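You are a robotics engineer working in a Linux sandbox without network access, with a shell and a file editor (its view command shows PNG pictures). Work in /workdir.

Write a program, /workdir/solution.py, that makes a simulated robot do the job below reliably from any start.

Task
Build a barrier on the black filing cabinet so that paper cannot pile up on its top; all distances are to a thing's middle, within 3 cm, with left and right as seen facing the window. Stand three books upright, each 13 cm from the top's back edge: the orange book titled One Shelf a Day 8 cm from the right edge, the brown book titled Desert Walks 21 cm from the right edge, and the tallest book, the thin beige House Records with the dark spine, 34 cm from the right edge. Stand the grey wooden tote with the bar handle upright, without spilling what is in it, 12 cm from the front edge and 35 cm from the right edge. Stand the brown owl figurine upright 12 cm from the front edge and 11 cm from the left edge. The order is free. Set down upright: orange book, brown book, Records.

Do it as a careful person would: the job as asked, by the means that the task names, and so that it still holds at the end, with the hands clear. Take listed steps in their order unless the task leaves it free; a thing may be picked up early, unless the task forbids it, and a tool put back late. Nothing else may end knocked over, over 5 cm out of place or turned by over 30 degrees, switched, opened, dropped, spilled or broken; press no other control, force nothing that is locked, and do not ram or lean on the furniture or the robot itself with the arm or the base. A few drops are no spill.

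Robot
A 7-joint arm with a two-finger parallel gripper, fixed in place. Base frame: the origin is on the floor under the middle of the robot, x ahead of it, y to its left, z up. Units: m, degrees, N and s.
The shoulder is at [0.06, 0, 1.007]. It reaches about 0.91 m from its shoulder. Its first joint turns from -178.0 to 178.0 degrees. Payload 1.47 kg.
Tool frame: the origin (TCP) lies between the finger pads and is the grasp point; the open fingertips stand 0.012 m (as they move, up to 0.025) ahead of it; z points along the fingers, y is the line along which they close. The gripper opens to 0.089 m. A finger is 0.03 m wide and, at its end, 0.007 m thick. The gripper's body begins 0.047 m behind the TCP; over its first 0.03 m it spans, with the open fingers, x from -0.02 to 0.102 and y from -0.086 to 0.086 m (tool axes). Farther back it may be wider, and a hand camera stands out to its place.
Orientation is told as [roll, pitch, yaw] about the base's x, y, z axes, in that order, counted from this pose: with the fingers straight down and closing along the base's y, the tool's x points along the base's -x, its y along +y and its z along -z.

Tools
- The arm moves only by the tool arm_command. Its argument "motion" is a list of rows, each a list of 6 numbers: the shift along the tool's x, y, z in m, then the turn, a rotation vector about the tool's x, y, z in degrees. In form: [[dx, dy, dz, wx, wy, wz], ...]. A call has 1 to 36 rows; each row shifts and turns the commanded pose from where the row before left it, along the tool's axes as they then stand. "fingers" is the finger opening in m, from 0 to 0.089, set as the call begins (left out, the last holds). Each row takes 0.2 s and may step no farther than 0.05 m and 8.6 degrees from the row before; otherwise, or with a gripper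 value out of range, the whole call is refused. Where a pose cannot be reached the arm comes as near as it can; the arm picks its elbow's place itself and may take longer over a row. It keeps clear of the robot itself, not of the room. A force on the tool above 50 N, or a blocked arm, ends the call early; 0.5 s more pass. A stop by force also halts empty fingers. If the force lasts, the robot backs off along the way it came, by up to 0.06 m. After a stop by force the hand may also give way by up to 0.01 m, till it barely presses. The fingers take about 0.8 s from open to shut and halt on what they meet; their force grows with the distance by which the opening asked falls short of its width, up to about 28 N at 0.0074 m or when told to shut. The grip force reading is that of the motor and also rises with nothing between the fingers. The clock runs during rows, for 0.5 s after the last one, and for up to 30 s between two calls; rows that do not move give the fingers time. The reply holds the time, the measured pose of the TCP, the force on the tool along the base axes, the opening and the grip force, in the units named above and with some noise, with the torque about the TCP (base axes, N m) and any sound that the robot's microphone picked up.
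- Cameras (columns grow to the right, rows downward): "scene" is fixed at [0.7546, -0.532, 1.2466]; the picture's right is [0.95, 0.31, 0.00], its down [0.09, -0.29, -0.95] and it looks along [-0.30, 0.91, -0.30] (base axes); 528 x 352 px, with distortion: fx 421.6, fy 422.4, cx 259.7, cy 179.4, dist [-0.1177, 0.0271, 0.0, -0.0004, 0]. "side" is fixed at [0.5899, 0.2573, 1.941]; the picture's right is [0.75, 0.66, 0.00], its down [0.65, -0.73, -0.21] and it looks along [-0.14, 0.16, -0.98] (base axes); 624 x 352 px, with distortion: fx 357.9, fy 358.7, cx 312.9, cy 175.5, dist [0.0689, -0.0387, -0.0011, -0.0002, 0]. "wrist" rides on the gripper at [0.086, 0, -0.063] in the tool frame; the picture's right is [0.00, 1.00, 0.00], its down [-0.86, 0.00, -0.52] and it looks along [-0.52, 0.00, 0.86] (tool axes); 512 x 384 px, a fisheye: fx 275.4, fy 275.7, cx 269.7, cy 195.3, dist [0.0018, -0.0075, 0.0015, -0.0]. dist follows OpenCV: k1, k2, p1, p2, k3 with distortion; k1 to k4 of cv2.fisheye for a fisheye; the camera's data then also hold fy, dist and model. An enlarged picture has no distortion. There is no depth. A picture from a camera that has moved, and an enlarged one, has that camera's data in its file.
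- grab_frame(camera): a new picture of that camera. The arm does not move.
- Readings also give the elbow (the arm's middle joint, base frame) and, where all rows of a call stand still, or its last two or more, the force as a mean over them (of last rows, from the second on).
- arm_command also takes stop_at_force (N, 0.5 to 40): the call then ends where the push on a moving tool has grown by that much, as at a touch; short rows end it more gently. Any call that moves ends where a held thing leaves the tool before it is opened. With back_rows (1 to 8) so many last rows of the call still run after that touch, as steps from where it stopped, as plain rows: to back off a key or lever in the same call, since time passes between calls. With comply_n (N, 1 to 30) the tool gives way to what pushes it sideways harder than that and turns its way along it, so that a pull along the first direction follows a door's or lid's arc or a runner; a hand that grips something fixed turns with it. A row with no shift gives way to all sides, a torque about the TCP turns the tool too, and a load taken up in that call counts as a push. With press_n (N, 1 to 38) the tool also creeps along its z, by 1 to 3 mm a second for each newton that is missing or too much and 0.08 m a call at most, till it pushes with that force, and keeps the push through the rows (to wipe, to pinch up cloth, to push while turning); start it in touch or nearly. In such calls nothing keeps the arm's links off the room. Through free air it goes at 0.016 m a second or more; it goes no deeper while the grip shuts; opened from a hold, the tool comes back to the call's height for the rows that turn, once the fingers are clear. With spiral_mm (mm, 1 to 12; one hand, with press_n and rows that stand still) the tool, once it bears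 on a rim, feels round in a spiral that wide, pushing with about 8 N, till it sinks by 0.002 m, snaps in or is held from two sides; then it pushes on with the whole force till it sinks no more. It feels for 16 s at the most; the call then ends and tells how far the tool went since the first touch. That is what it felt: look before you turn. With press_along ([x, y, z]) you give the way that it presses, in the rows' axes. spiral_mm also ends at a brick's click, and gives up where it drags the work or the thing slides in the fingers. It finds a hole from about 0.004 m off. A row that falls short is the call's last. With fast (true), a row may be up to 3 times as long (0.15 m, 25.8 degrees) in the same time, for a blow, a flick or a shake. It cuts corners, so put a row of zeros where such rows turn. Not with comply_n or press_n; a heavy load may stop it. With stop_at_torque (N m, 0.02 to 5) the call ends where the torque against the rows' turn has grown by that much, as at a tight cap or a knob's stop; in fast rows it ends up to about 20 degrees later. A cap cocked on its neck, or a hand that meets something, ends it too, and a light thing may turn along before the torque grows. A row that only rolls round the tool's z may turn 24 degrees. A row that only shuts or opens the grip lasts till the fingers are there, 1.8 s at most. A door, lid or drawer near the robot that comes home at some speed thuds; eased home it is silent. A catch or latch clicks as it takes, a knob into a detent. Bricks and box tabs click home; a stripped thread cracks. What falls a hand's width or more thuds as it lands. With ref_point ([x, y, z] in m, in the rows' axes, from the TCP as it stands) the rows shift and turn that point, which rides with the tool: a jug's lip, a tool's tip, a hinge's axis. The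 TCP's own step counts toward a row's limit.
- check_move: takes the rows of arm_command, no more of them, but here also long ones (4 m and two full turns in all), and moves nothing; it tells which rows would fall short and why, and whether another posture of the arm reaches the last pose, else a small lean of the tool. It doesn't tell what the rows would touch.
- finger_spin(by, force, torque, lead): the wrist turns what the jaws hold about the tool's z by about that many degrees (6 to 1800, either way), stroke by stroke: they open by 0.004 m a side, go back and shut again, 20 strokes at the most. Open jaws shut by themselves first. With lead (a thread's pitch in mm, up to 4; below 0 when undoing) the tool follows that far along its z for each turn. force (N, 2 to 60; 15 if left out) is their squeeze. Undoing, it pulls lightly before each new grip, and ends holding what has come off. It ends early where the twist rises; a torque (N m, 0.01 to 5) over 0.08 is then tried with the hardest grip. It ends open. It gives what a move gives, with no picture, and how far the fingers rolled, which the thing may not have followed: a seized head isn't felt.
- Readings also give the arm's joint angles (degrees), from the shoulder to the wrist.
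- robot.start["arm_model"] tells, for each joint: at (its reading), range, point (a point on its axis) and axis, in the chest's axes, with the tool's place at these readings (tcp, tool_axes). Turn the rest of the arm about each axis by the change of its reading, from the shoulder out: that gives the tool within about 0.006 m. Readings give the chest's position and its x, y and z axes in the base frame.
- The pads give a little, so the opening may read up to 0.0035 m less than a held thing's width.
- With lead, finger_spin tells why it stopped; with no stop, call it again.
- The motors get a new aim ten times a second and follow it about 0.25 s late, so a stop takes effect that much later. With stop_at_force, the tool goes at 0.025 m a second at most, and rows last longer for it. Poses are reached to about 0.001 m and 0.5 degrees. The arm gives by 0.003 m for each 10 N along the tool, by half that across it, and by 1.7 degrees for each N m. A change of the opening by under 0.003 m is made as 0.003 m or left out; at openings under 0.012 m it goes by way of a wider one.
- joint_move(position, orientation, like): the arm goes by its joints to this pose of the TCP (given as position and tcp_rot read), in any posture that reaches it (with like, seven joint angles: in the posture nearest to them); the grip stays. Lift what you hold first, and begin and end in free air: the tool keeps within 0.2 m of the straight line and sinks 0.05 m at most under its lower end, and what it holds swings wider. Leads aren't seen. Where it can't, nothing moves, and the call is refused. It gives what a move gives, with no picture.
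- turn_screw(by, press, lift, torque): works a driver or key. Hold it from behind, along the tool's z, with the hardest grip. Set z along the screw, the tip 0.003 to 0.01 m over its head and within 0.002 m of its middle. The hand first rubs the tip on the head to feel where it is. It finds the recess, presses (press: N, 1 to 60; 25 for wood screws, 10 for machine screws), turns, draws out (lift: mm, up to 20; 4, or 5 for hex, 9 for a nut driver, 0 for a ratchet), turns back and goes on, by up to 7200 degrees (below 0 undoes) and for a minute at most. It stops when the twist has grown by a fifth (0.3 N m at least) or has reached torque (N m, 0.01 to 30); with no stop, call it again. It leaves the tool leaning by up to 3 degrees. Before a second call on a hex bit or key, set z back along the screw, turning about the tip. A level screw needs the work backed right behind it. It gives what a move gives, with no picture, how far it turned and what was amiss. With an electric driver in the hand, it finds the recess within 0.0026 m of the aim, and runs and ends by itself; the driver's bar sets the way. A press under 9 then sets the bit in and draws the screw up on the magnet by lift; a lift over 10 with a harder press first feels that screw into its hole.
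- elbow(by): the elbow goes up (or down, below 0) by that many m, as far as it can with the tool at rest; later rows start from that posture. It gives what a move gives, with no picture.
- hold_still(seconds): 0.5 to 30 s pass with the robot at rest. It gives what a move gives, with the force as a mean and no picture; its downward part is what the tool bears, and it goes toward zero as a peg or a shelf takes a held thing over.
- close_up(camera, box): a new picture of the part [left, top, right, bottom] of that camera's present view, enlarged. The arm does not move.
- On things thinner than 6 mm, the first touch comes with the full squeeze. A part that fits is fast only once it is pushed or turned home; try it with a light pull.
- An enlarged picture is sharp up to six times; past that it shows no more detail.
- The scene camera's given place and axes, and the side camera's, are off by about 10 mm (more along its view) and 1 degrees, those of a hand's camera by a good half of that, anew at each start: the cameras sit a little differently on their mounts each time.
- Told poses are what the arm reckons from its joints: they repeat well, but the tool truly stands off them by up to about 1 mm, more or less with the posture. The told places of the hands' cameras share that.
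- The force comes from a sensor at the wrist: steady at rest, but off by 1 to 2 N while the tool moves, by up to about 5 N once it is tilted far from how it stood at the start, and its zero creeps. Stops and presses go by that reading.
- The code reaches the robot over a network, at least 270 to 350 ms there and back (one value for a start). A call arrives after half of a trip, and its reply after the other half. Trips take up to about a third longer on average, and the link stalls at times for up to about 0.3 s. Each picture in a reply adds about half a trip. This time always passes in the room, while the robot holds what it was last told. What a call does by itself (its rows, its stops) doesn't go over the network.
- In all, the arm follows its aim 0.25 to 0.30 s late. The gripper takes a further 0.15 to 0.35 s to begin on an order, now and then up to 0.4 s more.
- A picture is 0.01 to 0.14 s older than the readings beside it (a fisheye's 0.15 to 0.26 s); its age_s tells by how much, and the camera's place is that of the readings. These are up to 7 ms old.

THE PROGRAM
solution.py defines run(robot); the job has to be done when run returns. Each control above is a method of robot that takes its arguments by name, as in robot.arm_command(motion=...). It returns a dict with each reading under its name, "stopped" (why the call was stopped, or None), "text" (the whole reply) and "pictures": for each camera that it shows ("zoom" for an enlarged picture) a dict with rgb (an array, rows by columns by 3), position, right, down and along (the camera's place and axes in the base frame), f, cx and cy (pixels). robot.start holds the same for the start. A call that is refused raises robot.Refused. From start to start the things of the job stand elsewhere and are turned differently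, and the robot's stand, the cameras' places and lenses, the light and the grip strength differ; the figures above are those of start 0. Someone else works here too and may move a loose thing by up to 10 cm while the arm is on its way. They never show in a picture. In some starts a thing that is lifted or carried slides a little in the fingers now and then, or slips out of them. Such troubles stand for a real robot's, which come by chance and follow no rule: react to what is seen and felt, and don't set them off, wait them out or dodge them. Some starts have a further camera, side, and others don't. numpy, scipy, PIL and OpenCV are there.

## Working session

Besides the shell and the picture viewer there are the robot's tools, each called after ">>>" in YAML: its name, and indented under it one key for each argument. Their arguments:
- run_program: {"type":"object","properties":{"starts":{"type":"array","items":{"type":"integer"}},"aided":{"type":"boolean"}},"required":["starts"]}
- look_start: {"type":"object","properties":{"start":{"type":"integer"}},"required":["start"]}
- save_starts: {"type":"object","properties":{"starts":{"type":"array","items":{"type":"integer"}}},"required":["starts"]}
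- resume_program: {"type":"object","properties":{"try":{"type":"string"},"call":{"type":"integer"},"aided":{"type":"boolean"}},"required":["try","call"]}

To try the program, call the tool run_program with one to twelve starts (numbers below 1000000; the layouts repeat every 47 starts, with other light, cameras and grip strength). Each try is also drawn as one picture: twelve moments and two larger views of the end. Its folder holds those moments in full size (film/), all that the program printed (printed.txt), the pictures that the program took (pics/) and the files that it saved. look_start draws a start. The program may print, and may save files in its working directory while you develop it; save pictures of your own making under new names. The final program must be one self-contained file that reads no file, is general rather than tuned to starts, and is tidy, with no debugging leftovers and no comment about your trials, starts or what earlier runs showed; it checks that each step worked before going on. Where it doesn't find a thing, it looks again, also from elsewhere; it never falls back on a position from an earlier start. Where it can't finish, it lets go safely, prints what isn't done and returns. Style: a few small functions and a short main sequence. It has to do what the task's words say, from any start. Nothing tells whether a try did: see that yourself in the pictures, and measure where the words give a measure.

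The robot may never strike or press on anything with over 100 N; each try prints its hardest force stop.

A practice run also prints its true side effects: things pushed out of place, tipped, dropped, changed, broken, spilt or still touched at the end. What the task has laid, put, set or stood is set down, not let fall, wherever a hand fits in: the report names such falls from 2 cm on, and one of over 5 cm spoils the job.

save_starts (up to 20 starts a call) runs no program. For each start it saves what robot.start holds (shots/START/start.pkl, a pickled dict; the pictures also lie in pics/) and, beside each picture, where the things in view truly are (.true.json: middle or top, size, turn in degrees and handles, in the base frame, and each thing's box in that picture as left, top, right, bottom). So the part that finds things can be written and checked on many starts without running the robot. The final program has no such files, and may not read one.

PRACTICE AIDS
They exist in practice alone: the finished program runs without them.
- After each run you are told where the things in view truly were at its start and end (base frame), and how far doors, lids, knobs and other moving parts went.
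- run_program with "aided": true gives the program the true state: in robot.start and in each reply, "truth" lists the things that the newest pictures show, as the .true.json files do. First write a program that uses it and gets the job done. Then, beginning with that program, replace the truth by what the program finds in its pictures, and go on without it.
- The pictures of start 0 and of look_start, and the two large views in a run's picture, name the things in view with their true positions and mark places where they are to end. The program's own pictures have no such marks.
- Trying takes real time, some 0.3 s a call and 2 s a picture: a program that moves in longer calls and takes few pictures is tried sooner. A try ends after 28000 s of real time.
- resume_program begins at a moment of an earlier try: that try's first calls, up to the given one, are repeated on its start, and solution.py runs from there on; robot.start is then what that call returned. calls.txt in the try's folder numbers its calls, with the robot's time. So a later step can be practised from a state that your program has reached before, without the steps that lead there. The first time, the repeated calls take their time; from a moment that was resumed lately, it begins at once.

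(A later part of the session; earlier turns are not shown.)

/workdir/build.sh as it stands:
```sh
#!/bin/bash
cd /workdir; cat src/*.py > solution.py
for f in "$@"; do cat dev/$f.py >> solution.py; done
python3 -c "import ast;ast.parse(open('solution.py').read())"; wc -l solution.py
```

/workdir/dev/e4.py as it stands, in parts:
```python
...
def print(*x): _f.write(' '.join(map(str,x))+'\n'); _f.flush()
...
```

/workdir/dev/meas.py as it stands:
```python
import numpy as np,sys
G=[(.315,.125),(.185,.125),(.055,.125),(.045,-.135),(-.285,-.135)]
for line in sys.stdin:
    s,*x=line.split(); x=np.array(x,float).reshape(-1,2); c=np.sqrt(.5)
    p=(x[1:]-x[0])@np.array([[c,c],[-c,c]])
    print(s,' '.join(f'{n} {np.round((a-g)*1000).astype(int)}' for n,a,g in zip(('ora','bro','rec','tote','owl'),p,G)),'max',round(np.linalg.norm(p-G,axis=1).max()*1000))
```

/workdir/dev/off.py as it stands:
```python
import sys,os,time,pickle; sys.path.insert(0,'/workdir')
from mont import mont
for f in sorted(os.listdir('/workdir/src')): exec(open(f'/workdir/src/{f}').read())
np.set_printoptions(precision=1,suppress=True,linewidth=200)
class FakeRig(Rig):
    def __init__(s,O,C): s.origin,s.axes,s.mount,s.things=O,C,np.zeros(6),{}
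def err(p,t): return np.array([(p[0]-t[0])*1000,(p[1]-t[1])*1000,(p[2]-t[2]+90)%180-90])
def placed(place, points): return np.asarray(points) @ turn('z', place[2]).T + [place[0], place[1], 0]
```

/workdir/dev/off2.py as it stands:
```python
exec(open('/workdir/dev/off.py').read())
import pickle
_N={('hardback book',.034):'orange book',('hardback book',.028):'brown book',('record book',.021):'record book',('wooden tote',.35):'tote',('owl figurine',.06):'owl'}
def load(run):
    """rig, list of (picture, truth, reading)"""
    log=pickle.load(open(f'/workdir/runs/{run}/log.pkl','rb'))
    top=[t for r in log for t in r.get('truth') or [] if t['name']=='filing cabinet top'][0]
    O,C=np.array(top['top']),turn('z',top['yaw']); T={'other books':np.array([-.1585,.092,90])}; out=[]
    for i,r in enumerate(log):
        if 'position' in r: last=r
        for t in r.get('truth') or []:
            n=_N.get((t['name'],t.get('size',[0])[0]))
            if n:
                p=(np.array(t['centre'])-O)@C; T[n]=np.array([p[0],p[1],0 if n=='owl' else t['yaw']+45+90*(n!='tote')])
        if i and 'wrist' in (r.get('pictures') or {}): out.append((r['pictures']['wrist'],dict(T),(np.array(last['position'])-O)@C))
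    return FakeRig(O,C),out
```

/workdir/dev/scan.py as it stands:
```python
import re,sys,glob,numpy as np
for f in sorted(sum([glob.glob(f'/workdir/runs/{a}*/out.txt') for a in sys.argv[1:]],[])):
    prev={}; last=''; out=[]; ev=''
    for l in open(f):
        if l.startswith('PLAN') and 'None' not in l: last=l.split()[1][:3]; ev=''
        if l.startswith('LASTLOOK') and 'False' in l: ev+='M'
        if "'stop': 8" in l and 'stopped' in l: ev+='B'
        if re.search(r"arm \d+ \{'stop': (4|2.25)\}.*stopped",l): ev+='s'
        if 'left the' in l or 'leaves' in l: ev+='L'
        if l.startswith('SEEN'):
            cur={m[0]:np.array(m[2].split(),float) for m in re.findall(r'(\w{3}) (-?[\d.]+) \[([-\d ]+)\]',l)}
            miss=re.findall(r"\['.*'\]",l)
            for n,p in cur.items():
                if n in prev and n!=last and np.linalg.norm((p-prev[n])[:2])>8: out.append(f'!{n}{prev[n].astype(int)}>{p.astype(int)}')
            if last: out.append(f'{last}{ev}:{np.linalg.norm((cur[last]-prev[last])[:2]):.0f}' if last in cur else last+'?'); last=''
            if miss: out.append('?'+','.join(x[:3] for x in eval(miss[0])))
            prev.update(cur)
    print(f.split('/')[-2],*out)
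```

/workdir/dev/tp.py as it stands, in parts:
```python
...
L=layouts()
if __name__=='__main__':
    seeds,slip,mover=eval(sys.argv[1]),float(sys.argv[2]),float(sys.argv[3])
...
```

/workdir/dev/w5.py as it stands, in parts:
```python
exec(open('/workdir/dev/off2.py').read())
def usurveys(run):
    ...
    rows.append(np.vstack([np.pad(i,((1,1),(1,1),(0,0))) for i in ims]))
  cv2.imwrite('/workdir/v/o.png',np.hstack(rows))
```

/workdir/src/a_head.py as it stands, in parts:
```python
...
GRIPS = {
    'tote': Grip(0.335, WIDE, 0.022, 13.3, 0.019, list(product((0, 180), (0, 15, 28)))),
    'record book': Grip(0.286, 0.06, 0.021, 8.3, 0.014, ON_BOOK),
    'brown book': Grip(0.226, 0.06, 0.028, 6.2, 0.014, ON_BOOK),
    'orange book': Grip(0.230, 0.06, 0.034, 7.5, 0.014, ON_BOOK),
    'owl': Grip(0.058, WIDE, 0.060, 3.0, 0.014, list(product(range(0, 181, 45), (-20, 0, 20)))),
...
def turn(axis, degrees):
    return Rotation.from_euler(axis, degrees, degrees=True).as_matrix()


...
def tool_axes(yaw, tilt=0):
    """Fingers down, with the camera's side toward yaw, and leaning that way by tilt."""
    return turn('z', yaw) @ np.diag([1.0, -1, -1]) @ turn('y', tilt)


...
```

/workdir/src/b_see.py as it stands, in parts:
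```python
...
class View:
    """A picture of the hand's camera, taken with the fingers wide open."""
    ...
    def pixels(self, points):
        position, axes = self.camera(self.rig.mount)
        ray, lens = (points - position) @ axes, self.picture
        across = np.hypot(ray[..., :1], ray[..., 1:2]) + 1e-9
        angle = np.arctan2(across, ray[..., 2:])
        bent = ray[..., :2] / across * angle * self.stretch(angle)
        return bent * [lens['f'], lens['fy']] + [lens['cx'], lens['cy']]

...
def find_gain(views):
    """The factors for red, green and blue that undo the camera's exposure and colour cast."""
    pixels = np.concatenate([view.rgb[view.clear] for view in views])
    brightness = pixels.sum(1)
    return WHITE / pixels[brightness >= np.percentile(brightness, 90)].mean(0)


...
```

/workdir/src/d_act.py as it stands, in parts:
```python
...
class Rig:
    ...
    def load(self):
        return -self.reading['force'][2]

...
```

```bash
cd /workdir && sleep 575; wc -l v/tpA.txt v/tpB.txt; grep -hv " ok " v/tpA.txt | cut -c1-500; echo; grep -hv " ok " v/tpB.txt | cut -c1-500; grep -c MOVED v/tpB.txt; awk '{print gsub(/\[/,"[")-2, $1, $2}' v/tpA.txt v/tpB.txt | sort -n | tail -5
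```

```text
   49 v/tpA.txt
   51 v/tpB.txt
  100 total

34 2 FAIL [ -0. -55.] [ 31. -20.] -owl MOVED bro[  1   5 102] -tot ora[31 13 89] bro[17 13 92] -rec -tot tot[ 3 -14  3] -owl -tot -rec -tot
45
17 11 0
17 38 0
17 46 0
17 46 2
19 9 2
```

```bash
cd /workdir && pkill -f tp.py; ./build.sh hook
```

```text
648 solution.py
```

>>> run_program:
  starts: [612,91,700,711,722,733,744,755]

```text
start 612: the program ran to its end; ended at 578 s after 239 calls; force stops 0; side effects: none; picture: runs/016_start612/film.png
truly, at the start (base frame, m): hardback book middle [0.412, 0.478, 0.904], turned -45.0 degrees; filing cabinet top top [0.378, 0.386, 0.78], turned -45.0 degrees; hardback book middle [0.392, 0.503, 0.902], turned -45.0 degrees; record book middle [0.286, 0.623, 0.932], turned -45.0 degrees; wooden tote middle [0.179, 0.405, 0.955], turned -53.0 degrees; owl figurine middle [0.438, 0.046, 0.831], turned 32.0 degrees; hang tag middle [0.258, 0.3, 1.08], turned to 0.0 degrees (shut -80.0, open 80.0); glass float ball middle [0.162, 0.461, 0.837], turned -15.0 degrees; wooden ball middle [0.228, 0.374, 0.837], turned -15.0 degrees; hardback book middle [0.321, 0.575, 0.903], turned -45.0 degrees; hardback book middle [0.339, 0.555, 0.903], turned -45.0 degrees
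truly, at the end (base frame, m): hardback book middle [0.681, 0.259, 0.904], turned -45.0 degrees; filing cabinet top top [0.378, 0.386, 0.78], turned -45.0 degrees; hardback book middle [0.594, 0.345, 0.902], turned -43.0 degrees; record book middle [0.499, 0.441, 0.932], turned -45.0 degrees; wooden tote middle [0.307, 0.265, 0.955], turned -46.0 degrees; owl figurine middle [0.078, 0.494, 0.831], turned 27.0 degrees; hang tag middle [0.399, 0.171, 1.08], turned to 0.4 degrees (shut -80.0, open 80.0)
truly, parts that move: hang tag turns from -80 (shut) to 80 (open) degrees: 0 at the start, -0.5 to 0.8 on the way, 0.4 at the end; upper file drawer slides from 0 (shut) to 360 (open) mm: 0 at the start, 0 to 0 on the way, 0 at the end; fifth blind slat turns from 0 (shut) to 85 (open) degrees: 0 at the start, 0 to 0 on the way, 0 at the end; fourth blind slat turns from 0 (shut) to 85 (open) degrees: 0 at the start, 0 to 0 on the way, 0 at the end; sixth blind slat turns from 0 (shut) to 85 (open) degrees: 0 at the start, 0 to 0 on the way, 0 at the end; third blind slat turns from 0 (shut) to 85 (open) degrees: 0 at the start, 0 to 0 on the way, 0 at the end; seventh blind slat turns from 0 (shut) to 85 (open) degrees: 0 at the start, 0 to 0 on the way, 0 at the end; second blind slat turns from 0 (shut) to 85 (open) degrees: 0 at the start, 0 to 0 on the way, 0 at the end
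The barrier stands.

start 91: the program ran to its end; ended at 800 s after 351 calls; force stops 0; side effects: none; picture: runs/016_start91/film.png
truly, at the start (base frame, m): hardback book middle [0.483, 0.549, 0.904], turned -45.0 degrees; filing cabinet top top [0.449, 0.456, 0.78], turned -45.0 degrees; hardback book middle [0.462, 0.574, 0.902], turned -45.0 degrees; record book middle [0.357, 0.694, 0.932], turned -45.0 degrees; wooden tote middle [0.249, 0.476, 0.955], turned -53.0 degrees; owl figurine middle [0.502, 0.105, 0.831], turned -153.0 degrees; hang tag middle [0.329, 0.371, 1.08], turned to 0.0 degrees (shut -80.0, open 80.0); wooden ball middle [0.299, 0.445, 0.837], turned -15.0 degrees; hardback book middle [0.41, 0.626, 0.903], turned -45.0 degrees; hardback book middle [0.391, 0.645, 0.903], turned -45.0 degrees; glass float ball middle [0.233, 0.532, 0.837], turned -15.0 degrees
truly, at the end (base frame, m): hardback book middle [0.757, 0.332, 0.904], turned -65.0 degrees; filing cabinet top top [0.449, 0.456, 0.78], turned -45.0 degrees; hardback book middle [0.663, 0.41, 0.902], turned -45.0 degrees; record book middle [0.574, 0.503, 0.932], turned -45.0 degrees; wooden tote middle [0.387, 0.33, 0.955], turned -44.0 degrees; owl figurine middle [0.158, 0.566, 0.831], turned -153.0 degrees; hang tag middle [0.482, 0.238, 1.08], turned to 0.7 degrees (shut -80.0, open 80.0)
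truly, parts that move: hang tag turns from -80 (shut) to 80 (open) degrees: 0 at the start, -0.3 to 1.7 on the way, 0.7 at the end; upper file drawer slides from 0 (shut) to 360 (open) mm: 0 at the start, 0 to 0 on the way, 0 at the end; fourth blind slat turns from 0 (shut) to 85 (open) degrees: 0 at the start, 0 to 0 on the way, 0 at the end; fifth blind slat turns from 0 (shut) to 85 (open) degrees: 0 at the start, 0 to 0 on the way, 0 at the end; third blind slat turns from 0 (shut) to 85 (open) degrees: 0 at the start, 0 to 0 on the way, 0 at the end; second blind slat turns from 0 (shut) to 85 (open) degrees: 0 at the start, 0 to 0 on the way, 0 at the end; sixth blind slat turns from 0 (shut) to 85 (open) degrees: 0 at the start, 0 to 0 on the way, 0 at the end; first blind slat turns from 0 (shut) to 85 (open) degrees: 0 at the start, 0 to 0 on the way, 0 at the end
The barrier stands.

start 700: the program ran to its end; ended at 845 s after 352 calls; force stops 0; side effects: none; picture: runs/016_start700/film.png
truly, at the start (base frame, m): hardback book middle [0.448, 0.513, 0.904], turned -45.0 degrees; filing cabinet top top [0.413, 0.421, 0.78], turned -45.0 degrees; hardback book middle [0.427, 0.538, 0.902], turned -45.0 degrees; record book middle [0.321, 0.658, 0.932], turned -45.0 degrees; wooden tote middle [0.214, 0.441, 0.955], turned -53.0 degrees; owl figurine middle [0.44, 0.236, 0.831], turned -81.0 degrees; hang tag middle [0.294, 0.335, 1.08], turned to 0.0 degrees (shut -80.0, open 80.0); wooden ball middle [0.263, 0.41, 0.837], turned -15.0 degrees; hardback book middle [0.375, 0.59, 0.903], turned -45.0 degrees; hardback book middle [0.356, 0.61, 0.903], turned -45.0 degrees; glass float ball middle [0.198, 0.497, 0.837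], turned -15.0 degrees
truly, at the end (base frame, m): hardback book middle [0.723, 0.298, 0.904], turned -45.0 degrees; filing cabinet top top [0.413, 0.421, 0.78], turned -45.0 degrees; hardback book middle [0.626, 0.384, 0.902], turned -45.0 degrees; record book middle [0.534, 0.475, 0.932], turned -45.0 degrees; wooden tote middle [0.349, 0.303, 0.955], turned -43.0 degrees; owl figurine middle [0.112, 0.533, 0.831], turned -81.0 degrees
truly, parts that move: hang tag turns from -80 (shut) to 80 (open) degrees: 0 at the start, -0.6 to 1.6 on the way, 0.6 at the end; upper file drawer slides from 0 (shut) to 360 (open) mm: 0 at the start, 0 to 0 on the way, 0 at the end; fourth blind slat turns from 0 (shut) to 85 (open) degrees: 0 at the start, 0 to 0 on the way, 0 at the end; fifth blind slat turns from 0 (shut) to 85 (open) degrees: 0 at the start, 0 to 0 on the way, 0 at the end; third blind slat turns from 0 (shut) to 85 (open) degrees: 0 at the start, 0 to 0 on the way, 0 at the end; sixth blind slat turns from 0 (shut) to 85 (open) degrees: 0 at the start, 0 to 0 on the way, 0 at the end; second blind slat turns from 0 (shut) to 85 (open) degrees: 0 at the start, 0 to 0 on the way, 0 at the end; first blind slat turns from 0 (shut) to 85 (open) degrees: 0 at the start, 0 to 0 on the way, 0 at the end
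The barrier stands.

start 711: the program ran to its end; ended at 984 s after 402 calls; force stops 0; side effects: none; picture: runs/016_start711/film.png
truly, at the start (base frame, m): hardback book middle [0.483, 0.478, 0.904], turned -45.0 degrees; filing cabinet top top [0.449, 0.386, 0.78], turned -45.0 degrees; hardback book middle [0.462, 0.503, 0.902], turned -45.0 degrees; record book middle [0.357, 0.623, 0.932], turned -45.0 degrees; wooden tote middle [0.249, 0.405, 0.955], turned -53.0 degrees; owl figurine middle [0.545, 0.132, 0.831], turned 21.0 degrees; hang tag middle [0.329, 0.3, 1.08], turned to 0.0 degrees (shut -80.0, open 80.0); wooden ball middle [0.299, 0.374, 0.837], turned -15.0 degrees; glass float ball middle [0.233, 0.461, 0.837], turned -15.0 degrees
truly, at the end (base frame, m): hardback book middle [0.753, 0.255, 0.904], turned -50.0 degrees; filing cabinet top top [0.449, 0.386, 0.78], turned -45.0 degrees; hardback book middle [0.67, 0.345, 0.902], turned -45.0 degrees; record book middle [0.577, 0.434, 0.932], turned -45.0 degrees; wooden tote middle [0.382, 0.256, 0.955], turned -45.0 degrees; owl figurine middle [0.149, 0.495, 0.831], turned 18.0 degrees; hang tag middle [0.476, 0.163, 1.08], turned to 0.6 degrees (shut -80.0, open 80.0)
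truly, parts that move: hang tag turns from -80 (shut) to 80 (open) degrees: 0 at the start, -0.7 to 1.3 on the way, 0.6 at the end; upper file drawer slides from 0 (shut) to 360 (open) mm: 0 at the start, 0 to 0 on the way, 0 at the end; fourth blind slat turns from 0 (shut) to 85 (open) degrees: 0 at the start, 0 to 0 on the way, 0 at the end; fifth blind slat turns from 0 (shut) to 85 (open) degrees: 0 at the start, 0 to 0 on the way, 0 at the end; third blind slat turns from 0 (shut) to 85 (open) degrees: 0 at the start, 0 to 0 on the way, 0 at the end; sixth blind slat turns from 0 (shut) to 85 (open) degrees: 0 at the start, 0 to 0 on the way, 0 at the end; second blind slat turns from 0 (shut) to 85 (open) degrees: 0 at the start, 0 to 0 on the way, 0 at the end; first blind slat turns from 0 (shut) to 85 (open) degrees: 0 at the start, 0 to 0 on the way, 0 at the end
The barrier stands.

start 722: the program crashed; ended at 491 s after 193 calls; force stops 0; side effects: none; picture: runs/016_start722/film.png
truly, at the start (base frame, m): hardback book middle [0.518, 0.513, 0.904], turned -45.0 degrees; filing cabinet top top [0.484, 0.421, 0.78], turned -45.0 degrees; hardback book middle [0.498, 0.538, 0.902], turned -45.0 degrees; record book middle [0.392, 0.658, 0.932], turned -45.0 degrees; wooden tote middle [0.285, 0.441, 0.955], turned -53.0 degrees; owl figurine middle [0.503, 0.13, 0.831], turned 161.0 degrees; hang tag middle [0.364, 0.335, 1.08], turned to 0.0 degrees (shut -80.0, open 80.0); wooden ball middle [0.334, 0.41, 0.837], turned -15.0 degrees
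truly, at the end (base frame, m): hardback book middle [0.787, 0.284, 0.904], turned -65.0 degrees; filing cabinet top top [0.484, 0.421, 0.78], turned -45.0 degrees; hardback book middle [0.702, 0.374, 0.902], turned -45.0 degrees; record book middle [0.611, 0.465, 0.932], turned -45.0 degrees; wooden tote middle [0.529, 0.15, 0.955], turned -44.0 degrees; owl figurine middle [0.188, 0.532, 0.831], turned 160.0 degrees; hang tag middle [0.624, 0.059, 1.08], turned to 0.5 degrees (shut -80.0, open 80.0)
truly, parts that move: hang tag turns from -80 (shut) to 80 (open) degrees: 0 at the start, -0.3 to 1.2 on the way, 0.5 at the end; upper file drawer slides from 0 (shut) to 360 (open) mm: 0 at the start, 0 to 0 on the way, 0 at the end; fourth blind slat turns from 0 (shut) to 85 (open) degrees: 0 at the start, 0 to 0 on the way, 0 at the end; fifth blind slat turns from 0 (shut) to 85 (open) degrees: 0 at the start, 0 to 0 on the way, 0 at the end; third blind slat turns from 0 (shut) to 85 (open) degrees: 0 at the start, 0 to 0 on the way, 0 at the end; second blind slat turns from 0 (shut) to 85 (open) degrees: 0 at the start, 0 to 0 on the way, 0 at the end; sixth blind slat turns from 0 (shut) to 85 (open) degrees: 0 at the start, 0 to 0 on the way, 0 at the end; first blind slat turns from 0 (shut) to 85 (open) degrees: 0 at the start, 0 to 0 on the way, 0 at the end
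solution.py:644: RuntimeWarning: invalid value encountered in arccos
  say('PLAN', step.name, np.round(step.target, 3), r and (len(r), r[-1][0], 'yaw', round(heading(r[0][1][:, 1]) + 90), round(heading(r[-1][1][:, 1]) + 90), 'tilt', round(np.degrees(np.arccos(-r[0][1][2, 2])))), '%.1fs' % (_time.time() - t)); return r
Traceback (most recent call last):
  File "solution.py", line 647, in run
    try: _run(_Spy(robot))
         ~~~~^^^^^^^^^^^^^
  File "solution.py", line 585, in run
    do(rig, step)
    ~~^^^^^^^^^^^
  File "solution.py", line 570, in do
    before, poses = way_left(rig, step), plan(rig, step)
                                         ~~~~^^^^^^^^^^^
  File "solution.py", line 644, in plan
    say('PLAN', step.name, np.round(step.target, 3), r and (len(r), r[-1][0], 'yaw', round(heading(r[0][1][:, 1]) + 90), round(heading(r[-1][1][:, 1]) + 90), 'tilt', round(np.degrees(np.arccos(-r[0][1][2, 2])))), '%.1fs' % (_time.time() - t)); return r
                                                                                                                                                                      ~~~~~^^^^^^^^^^^^^^^^^^^^^^^^^^^^^^^^^^^^^^^
ValueError: cannot convert float NaN to integer

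start 733: the program ran to its end; ended at 617 s after 241 calls; force stops 0; side effects: none; picture: runs/016_start733/film.png
truly, at the start (base frame, m): hardback book middle [0.412, 0.549, 0.904], turned -45.0 degrees; filing cabinet top top [0.378, 0.456, 0.78], turned -45.0 degrees; hardback book middle [0.392, 0.574, 0.902], turned -45.0 degrees; record book middle [0.286, 0.694, 0.932], turned -45.0 degrees; wooden tote middle [0.179, 0.476, 0.955], turned -53.0 degrees; owl figurine middle [0.318, 0.277, 0.831], turned 32.0 degrees; hang tag middle [0.258, 0.371, 1.08], turned to 0.0 degrees (shut -80.0, open 80.0); wooden ball middle [0.228, 0.445, 0.837], turned -15.0 degrees; hardback book middle [0.339, 0.626, 0.903], turned -45.0 degrees; hardback book middle [0.321, 0.645, 0.903], turned -45.0 degrees; glass float ball middle [0.162, 0.532, 0.837], turned -15.0 degrees
truly, at the end (base frame, m): hardback book middle [0.688, 0.334, 0.904], turned -45.0 degrees; filing cabinet top top [0.378, 0.456, 0.78], turned -45.0 degrees; hardback book middle [0.589, 0.419, 0.902], turned -45.0 degrees; record book middle [0.498, 0.508, 0.932], turned -45.0 degrees; wooden tote middle [0.311, 0.328, 0.955], turned -42.0 degrees; owl figurine middle [0.078, 0.561, 0.831], turned 32.0 degrees; hang tag middle [0.409, 0.239, 1.08], turned to 0.6 degrees (shut -80.0, open 80.0)
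truly, parts that move: hang tag turns from -80 (shut) to 80 (open) degrees: 0 at the start, -0.5 to 1 on the way, 0.6 at the end; upper file drawer slides from 0 (shut) to 360 (open) mm: 0 at the start, 0 to 0 on the way, 0 at the end; fourth blind slat turns from 0 (shut) to 85 (open) degrees: 0 at the start, 0 to 0 on the way, 0 at the end; fifth blind slat turns from 0 (shut) to 85 (open) degrees: 0 at the start, 0 to 0 on the way, 0 at the end; third blind slat turns from 0 (shut) to 85 (open) degrees: 0 at the start, 0 to 0 on the way, 0 at the end; sixth blind slat turns from 0 (shut) to 85 (open) degrees: 0 at the start, 0 to 0 on the way, 0 at the end; second blind slat turns from 0 (shut) to 85 (open) degrees: 0 at the start, 0 to 0 on the way, 0 at the end; first blind slat turns from 0 (shut) to 85 (open) degrees: 0 at the start, 0 to 0 on the way, 0 at the end
The barrier stands.

start 744: the program ran to its end; ended at 575 s after 237 calls; force stops 0; side effects: none; picture: runs/016_start744/film.png
truly, at the start (base frame, m): hardback book middle [0.412, 0.478, 0.904], turned -45.0 degrees; filing cabinet top top [0.378, 0.386, 0.78], turned -45.0 degrees; hardback book middle [0.392, 0.503, 0.902], turned -45.0 degrees; record book middle [0.286, 0.623, 0.932], turned -45.0 degrees; wooden tote middle [0.179, 0.405, 0.955], turned -53.0 degrees; owl figurine middle [0.339, 0.148, 0.831], turned 160.0 degrees; hang tag middle [0.258, 0.3, 1.08], turned to 0.0 degrees (shut -80.0, open 80.0)
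truly, at the end (base frame, m): hardback book middle [0.69, 0.258, 0.904], turned -45.0 degrees; filing cabinet top top [0.378, 0.386, 0.78], turned -45.0 degrees; hardback book middle [0.59, 0.348, 0.902], turned -45.0 degrees; record book middle [0.497, 0.439, 0.932], turned -45.0 degrees; wooden tote middle [0.314, 0.259, 0.955], turned -47.0 degrees; owl figurine middle [0.078, 0.493, 0.831], turned 160.0 degrees; hang tag middle [0.405, 0.163, 1.08], turned to 0.8 degrees (shut -80.0, open 80.0)
truly, parts that move: hang tag turns from -80 (shut) to 80 (open) degrees: 0 at the start, -0.6 to 1.1 on the way, 0.8 at the end; upper file drawer slides from 0 (shut) to 360 (open) mm: 0 at the start, 0 to 0 on the way, 0 at the end; fourth blind slat turns from 0 (shut) to 85 (open) degrees: 0 at the start, 0 to 0 on the way, 0 at the end; fifth blind slat turns from 0 (shut) to 85 (open) degrees: 0 at the start, 0 to 0 on the way, 0 at the end; third blind slat turns from 0 (shut) to 85 (open) degrees: 0 at the start, 0 to 0 on the way, 0 at the end; sixth blind slat turns from 0 (shut) to 85 (open) degrees: 0 at the start, 0 to 0 on the way, 0 at the end; second blind slat turns from 0 (shut) to 85 (open) degrees: 0 at the start, 0 to 0 on the way, 0 at the end; first blind slat turns from 0 (shut) to 85 (open) degrees: 0 at the start, 0 to 0 on the way, 0 at the end
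The barrier stands.

start 755: the program crashed; ended at 116 s after 44 calls; force stops 0; side effects: none; picture: runs/016_start755/film.png
truly, at the start (base frame, m): hardback book middle [0.412, 0.478, 0.904], turned -45.0 degrees; filing cabinet top top [0.378, 0.386, 0.78], turned -45.0 degrees; hardback book middle [0.392, 0.503, 0.902], turned -45.0 degrees; record book middle [0.286, 0.623, 0.932], turned -45.0 degrees; wooden tote middle [0.179, 0.405, 0.955], turned -53.0 degrees; owl figurine middle [0.552, 0.065, 0.831], turned -118.0 degrees; hang tag middle [0.258, 0.3, 1.08], turned to 0.0 degrees (shut -80.0, open 80.0)
truly, at the end (base frame, m): hardback book middle [0.412, 0.478, 0.904], turned -45.0 degrees; filing cabinet top top [0.378, 0.386, 0.78], turned -45.0 degrees; hardback book middle [0.392, 0.503, 0.902], turned -45.0 degrees; record book middle [0.286, 0.623, 0.932], turned -45.0 degrees; wooden tote middle [0.533, 0.26, 0.955], turned -43.0 degrees; owl figurine middle [0.552, 0.065, 0.831], turned -118.0 degrees; hang tag middle [0.63, 0.17, 1.08], turned to 0.4 degrees (shut -80.0, open 80.0)
truly, parts that move: hang tag turns from -80 (shut) to 80 (open) degrees: 0 at the start, -0.3 to 0.4 on the way, 0.4 at the end
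solution.py:644: RuntimeWarning: invalid value encountered in arccos
  say('PLAN', step.name, np.round(step.target, 3), r and (len(r), r[-1][0], 'yaw', round(heading(r[0][1][:, 1]) + 90), round(heading(r[-1][1][:, 1]) + 90), 'tilt', round(np.degrees(np.arccos(-r[0][1][2, 2])))), '%.1fs' % (_time.time() - t)); return r
Traceback (most recent call last):
  File "solution.py", line 647, in run
    try: _run(_Spy(robot))
         ~~~~^^^^^^^^^^^^^
  File "solution.py", line 585, in run
    do(rig, step)
    ~~^^^^^^^^^^^
  File "solution.py", line 574, in do
    elif not any(do(rig, other) for other in step.clearing if not is_done(rig, other)):
             ~~~^^^^^^^^^^^^^^^^^^^^^^^^^^^^^^^^^^^^^^^^^^^^^^^^^^^^^^^^^^^^^^^^^^^^^^
  File "solution.py", line 574, in <genexpr>
    elif not any(do(rig, other) for other in step.clearing if not is_done(rig, other)):
                 ~~^^^^^^^^^^^^
  File "solution.py", line 574, in do
    elif not any(do(rig, other) for other in step.clearing if not is_done(rig, other)):
             ~~~^^^^^^^^^^^^^^^^^^^^^^^^^^^^^^^^^^^^^^^^^^^^^^^^^^^^^^^^^^^^^^^^^^^^^^
  File "solution.py", line 574, in <genexpr>
    elif not any(do(rig, other) for other in step.clearing if not is_done(rig, other)):
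                 ~~^^^^^^^^^^^^
  File "solution.py", line 570, in do
    before, poses = way_left(rig, step), plan(rig, step)
                                         ~~~~^^^^^^^^^^^
  File "solution.py", line 644, in plan
    say('PLAN', step.name, np.round(step.target, 3), r and (len(r), r[-1][0], 'yaw', round(heading(r[0][1][:, 1]) + 90), round(heading(r[-1][1][:, 1]) + 90), 'tilt', round(np.degrees(np.arccos(-r[0][1][2, 2])))), '%.1fs' % (_time.time() - t)); return r
                                                                                                                                                                      ~~~~~^^^^^^^^^^^^^^^^^^^^^^^^^^^^^^^^^^^^^^^
ValueError: cannot convert float NaN to integer
```

```bash
cd /workdir; sed -i 's/np.arccos(-r\[0\]\[1\]\[2, 2\])/np.arccos(min(1, -r[0][1][2, 2]))/' dev/hook.py; python3 dev/meas.py <<'EOF'
612 .378 .386 .681 .259 .594 .345 .499 .441 .307 .265 .078 .494
91 .449 .456 .757 .332 .663 .41 .574 .503 .387 .33 .158 .566
700 .413 .421 .723 .298 .626 .384 .534 .475 .349 .303 .112 .533
711 .449 .386 .753 .255 .67 .345 .577 .434 .382 .256 .149 .495
733 .378 .456 .688 .334 .589 .419 .498 .508 .311 .328 .078 .561
744 .378 .386 .69 .258 .59 .348 .497 .439 .314 .259 .078 .493
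EOF
python3 dev/scan.py 016; grep -h "PLAN\|SEEN" runs/016_start755/out.txt | cut -c1-170; echo; grep -h "PLAN" runs/016_start711/out.txt | cut -c1-120;  grep -h -m1 -A12 "PLAN orange.*yaw" runs/016_start612/out.txt | cut -c1-130
```

```text
612 ora [-11  -1] bro [-3 -1] rec [-8 -1] tote [-10  -1] owl [-3 -1] max 11
91 ora [-10   5] bro [-1 -6] rec [ 0 -3] tote [0 2] owl [1 7] max 11
700 ora [-9  7] bro [-8 -1] rec [-8 -1] tote [-7  6] owl [-7  1] max 11
711 ora [-7 -3] bro [0 2] rec [ 2 -1] tote [ 0 -4] owl [-4  0] max 8
733 ora [-10   8] bro [-10  -2] rec [-7 -3] tote [-2 -3] owl [-1 -3] max 12
744 ora [-4  5] bro [-8 -2] rec [-8 -3] tote [0 0] owl [-3 -1] max 9
016_start612 tot:372 owls:69 owl:507 tot:177 oraB:347 bro:3 bro:259 rec:279 tot:175
016_start700 owl:3 owl:201 tots:34 tots:18 tot:344 owls:7 owl:626 tots:124 tot:72 ora:351 bro:252 rec:280 tots:55 tot:125
016_start711 tot:413 tot:20 tot:340 owl:2 owl:129 tots:347 owl:628 tot:176 ora:30 ora:319 bros:193 bros:47 bro:28 recs:11 rec:280 tot:181
016_start722 tot:410 owl:516 tots:149 tot:34 ora:352 bro:261 rec:291
016_start733 owl:252 tot:382 owl:625 tot:180 tot:30 ora:350 bro:251 rec:281 tot:163
016_start744 tot:385 owl:435 tot:187 ora:353 bro:252 rec:279 tots:14 tot:4 tot:161
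016_start755 tot:386
016_start91 tot:386 owl:580 tot:27 tots:88 tots:60 tot:11 tot:66 tot:29 ora:352 bros:166 bro:96 rec:289 tots:100 tot:64
SEEN tot 0.61 [-157 -123   -8] rec 0.73 [-231  107   89] bro 0.88 [-73  94  90] ora 0.93 [-40  91  90] oth 0.62 [-158   93   90] owl 0.44 [ 349 -106   45]  916
PLAN owl [-0.285 -0.135  0.   ] None 2.8s
PLAN tote [0.2  0.02 0.  ] (40, array([0.203, 0.017, 0.335]), 'yaw', -8, 2, 'tilt', 0) 8.3s
SEEN tot 0.52 [201  22   1] rec 0.79 [-231  107   90] bro 0.91 [-73  94  90] ora 0.93 [-40  91  90] owl 0.50 [ 350 -107   45]  949
PLAN owl [-0.285 -0.135  0.   ] None 0.5s
PLAN owl [ 0.335 -0.205  0.   ] None 0.4s

PLAN owl [-0.285 -0.135  0.   ] None 2.6s
PLAN tote [0.2  0.02 0.  ] (40, array([0.196, 0.026, 0.335]), 'yaw', -8, 2, 'tilt', 28) 8.6s
PLAN tote [0.2  0.02 0.  ] (4, array([0.2  , 0.019, 0.335]), 'yaw', 2, 2, 'tilt', 28) 4.3s
PLAN owl [-0.285 -0.135  0.   ] None 0.7s
PLAN owl [ 0.335 -0.205  0.   ] None 0.5s
PLAN tote [-0.1   -0.135  0.   ] (34, array([-0.099, -0.138,  0.335]), 'yaw', 2, 2, 'tilt', 15) 1.8s
PLAN owl [ 0.335 -0.205  0.   ] (10, array([ 0.33 , -0.2  ,  0.058]), 'yaw', 0, 0, 'tilt', 20) 0.9s
PLAN owl [ 0.335 -0.205  0.   ] (11, array([ 0.33 , -0.208,  0.058]), 'yaw', 0, 0, 'tilt', 20) 1.0s
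PLAN owl [-0.285 -0.135  0.   ] None 1.3s
PLAN tote [0.2  0.02 0.  ] (34, array([0.197, 0.017, 0.335]), 'yaw', 3, -2, 'tilt', 28) 4.2s
PLAN owl [-0.285 -0.135  0.   ] (63, array([-0.286, -0.138,  0.058]), 'yaw', 135, 135, 'tilt', 20) 1.3s
PLAN orange book [ 0.315  0.125 90.   ] None 1.9s
PLAN tote [ 0.21  -0.165  0.   ] (19, array([ 0.21 , -0.164,  0.335]), 'yaw', 0, 0, 'tilt', 28) 1.9s
PLAN orange book [ 0.315  0.125 90.   ] (36, array([0.311, 0.12 , 0.23 ]), 'yaw', 90, 90, 'tilt', 20) 2.8s
PLAN orange book [ 0.315  0.125 90.   ] (33, array([0.311, 0.122, 0.23 ]), 'yaw', 90, 85, 'tilt', 20) 2.1s
PLAN brown book [ 0.185  0.125 90.   ] (27, array([0.189, 0.123, 0.226]), 'yaw', 90, 90, 'tilt', 10) 1.8s
PLAN brown book [ 0.185  0.125 90.   ] (7, array([0.182, 0.126, 0.226]), 'yaw', 90, 90, 'tilt', 20) 1.6s
PLAN brown book [ 0.185  0.125 90.   ] (3, array([0.188, 0.127, 0.226]), 'yaw', 90, 90, 'tilt', 20) 1.8s
PLAN record book [ 0.055  0.125 90.   ] (56, array([0.05 , 0.126, 0.286]), 'yaw', 90, 90, 'tilt', 28) 1.8s
PLAN record book [ 0.055  0.125 90.   ] (56, array([0.059, 0.129, 0.286]), 'yaw', 90, 90, 'tilt', 36) 2.1s
PLAN tote [ 0.045 -0.135  0.   ] (19, array([ 0.047, -0.14 ,  0.335]), 'yaw', 0, 0, 'tilt', 0) 4.4s
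PLAN orange book [ 0.315  0.125 90.   ] (36, array([0.313, 0.121, 0.23 ]), 'yaw', 89, 89, 'tilt', 10) 3.1s
114 joi 0  [-15 -83 469] F [-0.4  2.1  0.6] T [-0.3  -0.05 -0.02] 0.0889 0.1 [ 46 -24   6 102   2  77   8] 282.4 w573  
115 arm 8  [-36  76 320] F [-0.3  1.4  0.7] T [-0.23 -0.05  0.  ] 0.0889 0.1  285.0 w578  
LASTLOOK orange book True 0.84 0.84 [4. 0. 0.]
117 arm 1 {'fing': 0.06} [-36  76 320] F [-0.2  1.5  0.9] T [-0.26 -0.05  0.  ] 0.0601 0.0  287.2 w585  
118 arm 5  [-37  91 281] F [-0.4  0.3  0.3] T [-0.02 -0.08  0.  ] 0.0601 0.0  289.0 w589  
119 arm 13 {'stop': 2} [-36  92 267] F [-0.1  0.1  0.8] T [-0.04 -0.03  0.01] 0.0601 0.0  291.6 w593 stopped in row 9: the force o
120 arm 1  [-37  92 268] F [-0.1  0.3  0. ] T [-0.04 -0.02  0.01] 0.0601 0.1  292.6 w596  
121 arm 10  [ -6  91 269] F [-0.7  0.6  0.5] T [-0.06 -0.06 -0.02] 0.0601 0.6  295.4 w603  
122 arm 8 {'stop': 8} [ -7  91 256] F [-0.3  0.1 -0.2] T [-0.04 -0.01  0.01] 0.0601 0.1  297.3 w611 stopped in row 5: the force on
123 arm 1  [ -7  91 258] F [-0.3  0.5  0.1] T [-0.08 -0.01  0.  ] 0.0601 0.2  298.4 w616  
124 arm 2  [ -2  90 258] F [-0.4  0.3 -0.1] T [-0.01 -0.04 -0.01] 0.0601 0.1  299.6 w622  
125 arm 6 {'stop': 8} [ -3  90 230] F [-0.6  0.2  0. ] T [-0.   -0.06 -0.01] 0.0601 0.8  301.6 w627  
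```

```bash
cd /workdir && show(){ awk -v pat="$2" -v k=$3 '/^PLAN/{on=0} $0 ~ "^PLAN " pat && !/None/{n++; if(n==k) on=1} on' runs/$1/out.txt | grep -v "joi\|^SEEN\|^PLAN\|LASTL" | sed 's/stopped in row.*/STOP/; s/ w[0-9]* //' | cut -c1-120 | tail -n +${4:-2} | head -n -2; echo; }; show 016_start700 owl 1; show 016_start711 owl 1; show 016_start612 brown 1; show 016_start711 orange 1 6; show 016_start91 tote 2; show 016_start744 tote 4
```

```text
23 arm 18 {'stop': 8} [ 152 -112   59] F [ 1.3 -1.4  0.1] T [ 0.21  0.18 -0.07] 0.0888 0.1  61.4 
24 arm 1 {'fing': 0} [ 152 -113   59] F [ 1.1 -1.6  0.2] T [ 0.21  0.13 -0.07] 0.06 23.8  63.6 
25 arm 4  [ 152 -112   74] F [ 0.6 -2.1  2.2] T [ 0.14  0.18 -0.07] 0.0567 23.7  66.0 
26 arm 4  [ 152 -113   87] F [ 1.1 -1.3 -2.9] T [ 0.19  0.16 -0.07] 0.0567 23.5  67.7 
27 arm 15 {'stop': 1.5} [ 151 -112   74] F [ 1.3 -1.3 -2.6] T [ 0.18  0.18 -0.06] 0.0567 24.1  70.4STOP
28 arm 1  [ 151 -112   74] F [ 0.8 -2.   1.9] T [ 0.13  0.18 -0.05] 0.0567 24.0  71.4 
29 arm 1 {'fing': 0.089} [ 151 -112   74] F [ 0.9 -1.1 -0.2] T [ 0.16  0.14 -0.04] 0.0888 0.1  73.7 

98 arm 18 {'stop': 8} [ 249 -110   57] F [ 0.8 -0.1  0.1] T [ 0.02  0.12 -0.02] 0.0887 0.1  244.4 
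99 arm 1 {'fing': 0} [ 249 -110   58] F [ 0.6 -0.4  0.1] T [ 0.04  0.08 -0.01] 0.0596 26.5  246.6 
100 arm 4  [ 250 -110   73] F [0.8 1.2 0.2] T [0.   0.08 0.  ] 0.0563 11.7  248.5 
101 arm 4  [ 250 -110   86] F [ 0.7 -0.  -3. ] T [-0.01  0.09 -0.02] 0.0563 26.4  250.2 
102 arm 14 {'stop': 1.5} [ 249 -110   73] F [ 0.8 -0.1 -2.5] T [ 0.03  0.1  -0.01] 0.0563 26.5  252.8STOP
103 arm 1  [ 250 -109   73] F [-0.  -0.3  1.5] T [ 0.08  0.11 -0.02] 0.0563 27.0  253.9 
104 arm 1 {'fing': 0.089} [ 250 -109   73] F [ 0.6 -0.1  0. ] T [ 0.03  0.08 -0.01] 0.0887 0.0  256.0 

148 arm 1 {'fing': 0.06} [-72  78 314] F [-0.1  1.3  0.6] T [-0.21 -0.04  0.  ] 0.0595 0.0  359.4 
149 arm 18 {'stop': 8} [-70  95 225] F [0.3 0.3 0.2] T [-0.01  0.04  0.02] 0.0595 0.1  363.8 
150 arm 1 {'fing': 0} [-69  95 226] F [0.6 0.3 0.8] T [-0.02 -0.04 -0.04] 0.0281 25.3  365.5 
151 arm 4  [-69  95 240] F [ 0.7  1.9 -0.8] T [ 0.01 -0.09 -0.01] 0.0281 24.1  367.2 
152 arm 4  [-70  95 253] F [ 0.4 -0.2 -6.6] T [0.06 0.04 0.02] 0.0281 24.8  368.9 
153 arm 14 {'stop': 3.1} [-69  95 240] F [-0.1  0.1 -4.5] T [-0.04  0.    0.  ] 0.0281 25.1  371.6STOP
154 arm 1  [-69  95 240] F [ 0.4  0.6 -1.7] T [0.11 0.03 0.01] 0.0281 24.7  372.7 
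155 arm 1  [-69  95 240] F [ 0.5 -0.5  2.7] T [-0.13  0.    0.  ] 0.0281 24.9  373.7 
156 arm 1 {'fing': 0.06} [-69  95 240] F [-0.1  0.6  0.1] T [-0.08 -0.02  0.  ] 0.0595 0.1  376.6 

215 arm 11  [ -8  90 270] F [-0.5 -0.5  0.3] T [ 0.04 -0.04 -0.02] 0.0599 0.1  543.0 
216 arm 9 {'stop': 8} [ -7  89 229] F [-0.3 -0.6  0.3] T [ 0.05  0.01 -0.01] 0.0599 0.0  545.7 
217 arm 1 {'fing': 0} [ -8  90 230] F [-1.5 -0.9  0.4] T [ 0.05  0.36 -0.02] 0.0364 26.5  547.9 
218 arm 4  [ -8  90 246] F [-0.9  2.1  2.5] T [ 0.05  0.02 -0.01] 0.034 26.9  550.1 
219 arm 4  [ -8  89 255] F [-0.1 -0.4 -7.9] T [ 0.04 -0.01 -0.02] 0.034 27.0  551.9 
220 arm 13 {'stop': 3.75} [ -8  90 245] F [ 0.1 -1.  -4.8] T [ 0.11 -0.01 -0.01] 0.034 26.7  554.7STOP
221 arm 1  [ -8  89 245] F [-0.1 -0.1 -2.6] T [ 0.04 -0.04 -0.01] 0.034 26.6  555.8 
222 arm 1  [ -8  89 245] F [-0.4 -1.1  2.7] T [ 0.01 -0.06 -0.01] 0.034 26.7  557.0 
223 arm 1 {'fing': 0.06} [ -8  89 245] F [ 0.2 -0.1  0. ] T [ 0.    0.04 -0.01] 0.0596 0.0  559.5 

76 arm 19 {'stop': 8} [202  16 334] F [-0.3  0.3 -0.2] T [-0.01 -0.01  0.02] 0.0883 0.0  193.0 
77 arm 1 {'fing': 0} [202  15 335] F [-0.9 -2.9  0. ] T [ 0.   -0.03  0.17] 0.0221 28.7  195.1 
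78 arm 5  [202  16 358] F [ 0.  -2.4  3.1] T [-0.25  0.03  0.26] 0.0221 14.0  197.2 
79 arm 5  [202  17 372] F [ -0.2   0.4 -14.5] T [-0.    0.08  0.02] 0.0221 27.6  199.9 
80 arm 19 {'stop': 6.65} [202  16 359] F [  0.4  -0.3 -11.1] T [0.02 0.01 0.01] 0.0221 27.8  202.9STOP
81 arm 1  [202  16 358] F [-0.4 -0.8 -9.3] T [-0.02  0.02 -0.01] 0.0221 27.8  203.9 
82 arm 1  [202  15 358] F [ 0.9 -2.  -3.9] T [-0.04  0.04  0.03] 0.0221 28.2  204.9 
83 arm 1 {'fing': 0.089} [202  18 358] F [-0.5 -0.1 -0.3] T [ 0.04 -0.01  0.05] 0.0888 0.1  208.4 

195 arm 19 {'stop': 8} [ 203 -158  334] F [ 0.2 -0.1  0.2] T [0.01 0.01 0.02] 0.0889 0.2  489.1 
196 arm 1 {'fing': 0} [ 203 -159  335] F [-0.4 -3.3  0.9] T [ 0.02 -0.02 -0.04] 0.0217 28.1  490.9 
197 arm 5  [ 204 -158  358] F [ 0.4 -3.5  1.8] T [-0.11 -0.09  0.04] 0.022 12.4  492.8 
198 arm 5  [ 204 -157  372] F [  0.3  -0.1 -13.9] T [ 0.01 -0.16  0.  ] 0.022 27.6  495.4 
199 arm 19 {'stop': 6.65} [ 205 -158  358] F [  0.5  -0.5 -11.4] T [ 0.06 -0.04  0.03] 0.022 27.6  498.4STOP
200 arm 1  [ 204 -157  358] F [ 2.  -1.6 -7.3] T [-0.03  0.    0.07] 0.022 28.4  499.4 
201 arm 1  [ 204 -158  358] F [ 2.3 -2.2 -3.8] T [-0.04  0.02  0.07] 0.022 27.9  500.5 
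202 arm 1  [ 204 -158  358] F [ 2.1 -3.1 -0.7] T [-0.11  0.08  0.09] 0.022 27.7  501.5 
203 arm 1 {'fing': 0.089} [ 204 -158  357] F [ 0.1 -0.3  0. ] T [0.03 0.01 0.01] 0.0889 0.0  504.6 
```

```bash
cd /workdir && python3 - <<'EOF'
import pickle,glob,numpy as np
for f in sorted(glob.glob('runs/0*/log.pkl')):
    if f[5:8]>'012': continue
    try: log=pickle.load(open(f,'rb'))
    except Exception as e: print(f,'x'); continue
    P={}; ev=[]; held=-1
    for i,r in enumerate(log):
        if not isinstance(r,dict): continue
        if r.get('grasp_force',0)>8: held=i
        for t in r.get('truth') or []:
            if 'centre' in t and t['name'] in ('hardback book','record book','wooden tote','owl figurine','granite wedge'):
                k=(t['name'],t['size'][0]); c=np.array(t['centre'])
                if k in P and np.linalg.norm(c-P[k][0])>.015 and held<P[k][1]: ev.append((i,k[0][:4],k[1],(c-P[k][0]).round(3).tolist()))
                P[k]=(c,i)
    print(f[5:16],len(log),ev[:4])
EOF
```

```text
004_start2/ 25 []
005_start2/ 37 []
006_start0/ 88 []
006_start11 88 []
006_start12 88 []
006_start4/ 89 []
007_start1/ 111 []
007_start13 112 []
007_start19 111 []
007_start23 111 []
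007_start25 111 []
007_start28 111 []
007_start3/ 111 []
007_start7/ 111 [(45, 'hard', 0.034, [-0.127, -0.241, -0.63]), (52, 'owl ', 0.06, [-0.041, 0.019, 0.0])]
008_start13 12 []
009_start13 500 [(275, 'wood', 0.35, [0.012, 0.014, -0.007])]
010_start1/ 16 []
010_start11 16 []
010_start19 16 []
010_start23 16 []
010_start25 16 []
010_start28 16 []
010_start3/ 16 []
010_start33 16 []
010_start36 16 []
010_start7/ 16 []
011_start11 311 [(21, 'owl ', 0.06, [-0.014, 0.025, 0.0]), (22, 'owl ', 0.06, [-0.027, 0.046, 0.0])]
011_start7/ 833 []
```

```bash
cd /workdir && grep -m1 -A30 "PLAN owl" runs/011_start11/out.txt | grep -v "joi 0  \[.*5[25]0\]" | cut -c1-150 | head -32; grep -m1 SEEN runs/011_start11/out.txt | cut -c1-200
```

```text
PLAN owl [-0.285 -0.135] None 0.6s
PLAN tote [0.2  0.02] None 1.5s
PLAN owl [ 0.335 -0.205] (16, array([ 0.337, -0.208,  0.058]), 'yaw', 0, 0, 'tilt', 20) 1.0s
20 joi 0  [ 202 -191  470] F [ 0.   0.  -0.2] T [ 0.03 -0.    0.03] 0.0887 0.1 [ 30 -10 -10  84  19  99  67] 39.8 w70  
    * owl [  0.158  -0.12  -34.      0.051   0.   ]
    * grey1 [-0.146  0.093  0.     0.123  0.   ]
    * grey2 [-0.174  0.093  0.     0.123  0.   ]
21 arm 12  [ 218 -129  144] F [-0.1  0.   0.3] T [ 0.01 -0.04  0.02] 0.0887 0.1  43.0 w74  
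    * owl [  0.107  -0.107 -37.      0.051   0.   ]
LASTLOOK owl True 0.22 0.23 [-14.  10.   0.]
23 arm 19 {'stop': 8} [ 187 -128   57] F [-0.1  0.1 -0.2] T [-0.01 -0.01  0.01] 0.0887 0.0  48.2 w79  
24 arm 1 {'fing': 0} [ 187 -128   57] F [0.  0.4 0. ] T [-0.04 -0.01  0.02] 0.0 20.1  50.5 w82  
25 arm 1 {'fing': 0.089} [ 187 -128   57] F [0. 0. 0.] T [ 0.02 -0.01  0.01] 0.0887 0.0  52.6 w83  
26 arm 6  [ 218 -129  141] F [-0.2  0.1  0. ] T [ 0.01 -0.03  0.03] 0.0887 0.1  54.6 w85  
27 arm 12 {'fing': 0.089} [ 204 -191  471] F [-0.1 -0.1  0.1] T [ 0.03 -0.01  0.02] 0.0887 0.1  58.1 w88  
SEEN tot 0.54 [-154 -125   -8] e3 rec 0.78 [-231  105   90] e3 bro 0.95 [-72  93  90] e1 ora 0.96 [-39  90  90] e1 owl 0.54 [ 107 -106   45] e2  937
PLAN owl [ 0.335 -0.205] (24, array([ 0.337, -0.206,  0.058]), 'yaw', 0, 0, 'tilt', 20) 0.6s
36 joi 0  [ 132 -179  469] F [-0.1  0.1  0.1] T [ 0.01 -0.01  0.02] 0.0887 0.1 [ 41 -13 -11  89  20  94  76] 74.2 w107  
37 arm 12  [ 138 -106  144] F [-0.6  0.   0.4] T [ 0.02 -0.11  0.  ] 0.0887 0.1  77.5 w110  
LASTLOOK owl True 0.28 0.31 [-14.  -4.   0.]
39 arm 19 {'stop': 8} [ 107 -106   58] F [0.1 0.2 0.1] T [-0.01  0.01  0.01] 0.0887 0.0  82.7 w116  
40 arm 1 {'fing': 0} [ 108 -106   58] F [-0.2  0.2  0.2] T [-0.01 -0.04  0.01] 0.0599 27.4  84.8 w118  
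    * owl [  0.106  -0.106 -38.      0.064   0.   ]
41 arm 4  [ 108 -107   71] F [-0.  -0.1 -2.9] T [ 0.04 -0.01  0.  ] 0.0599 27.8  86.5 w120  
    * owl [  0.226  -0.105 -37.      0.065   1.   ]
42 arm 12 {'stop': 2.25} [ 227 -105   72] F [-0.4  0.1 -3.1] T [ 0.01 -0.07  0.02] 0.0599 28.4  92.2 w127  
    * owl [  0.335  -0.205 -37.      0.064   1.   ]
SEEN tot 0.48 [-154 -125   -8] e3 rec 0.73 [-230  105   90] e3 bro 0.90 [-72  93  90] e1 ora 0.91 [-39  90  90] e1 oth 0.59 [-157   92   90] owl 0.50 [ 187 -128   45] e1  957
```

```bash
cd /workdir && cat > dev/ll.py <<'EOF'
exec(open('/workdir/dev/off2.py').read())
import glob
if not os.path.exists('/workdir/dev/ll.pkl'):
    D=[]
    for f in sorted(glob.glob('/workdir/runs/01[1356]_*/log.pkl')):
        if '011_start7' in f or '013_start133' in f: continue
        log=pickle.load(open(f,'rb')); recent=[]
        for i,r in enumerate(log):
            if 'position' in r: last=r
            if i and 'wrist' in (r.get('pictures') or {}):
                O,C,m,T=r['rig']; p=(np.array(last['position'])-O)@C
                if p[2]>.46: recent=recent[-3:]+[r['pictures']['wrist']]; continue
                ax=C.T@turn('xyz',last['tcp_rot'])@tool_axes(180); g=p+.09*ax[:,2]
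                n=min(GRIPS,key=lambda n:np.linalg.norm(np.r_[T[n][:2],GRIPS[n].height]-g))
                D.append((f.split('/')[-2][4:]+f':{i}',n,O,C,m,T,find_gain([View(None,q) for q in recent]),r['pictures']['wrist']))
    pickle.dump(D,open('/workdir/dev/ll.pkl','wb'))
D=pickle.load(open('/workdir/dev/ll.pkl','rb'))
def setup(d):
    tag,n,O,C,m,T,g,pic=d; rig=FakeRig(O,C); rig.mount,rig.gain,rig.things=m,g,dict(T); v=View(rig,pic); rig.look=lambda:v; return rig,v
if __name__=='__main__':
    from collections import Counter; print(Counter(d[1] for d in D))
    ims=[]
    for d in [d for d in D if d[1]=='owl'][:16]:
        rig,v=setup(d); im=v.picture['rgb'][...,::-1].copy()
        for z in (0,.05,.1):
            a=np.radians(np.arange(0,360,10)); cv2.polylines(im,[v.pixels(np.c_[d[5]['owl'][0]+.03*np.cos(a),d[5]['owl'][1]+.03*np.sin(a),0*a+z]).astype(np.int32)],True,(0,255,0))
        cv2.putText(im,d[0],(5,20),0,.7,(255,255,0),2); ims.append(cv2.resize(im,None,fx=.6,fy=.6,interpolation=cv2.INTER_AREA))
    cv2.imwrite('/workdir/v/o.png',np.vstack([np.hstack(ims[i:i+4]) for i in range(0,12,4)]))
EOF
python3 dev/ll.py
```

```text
Counter({'tote': 96, 'owl': 38, 'brown book': 29, 'orange book': 28, 'record book': 25})
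```

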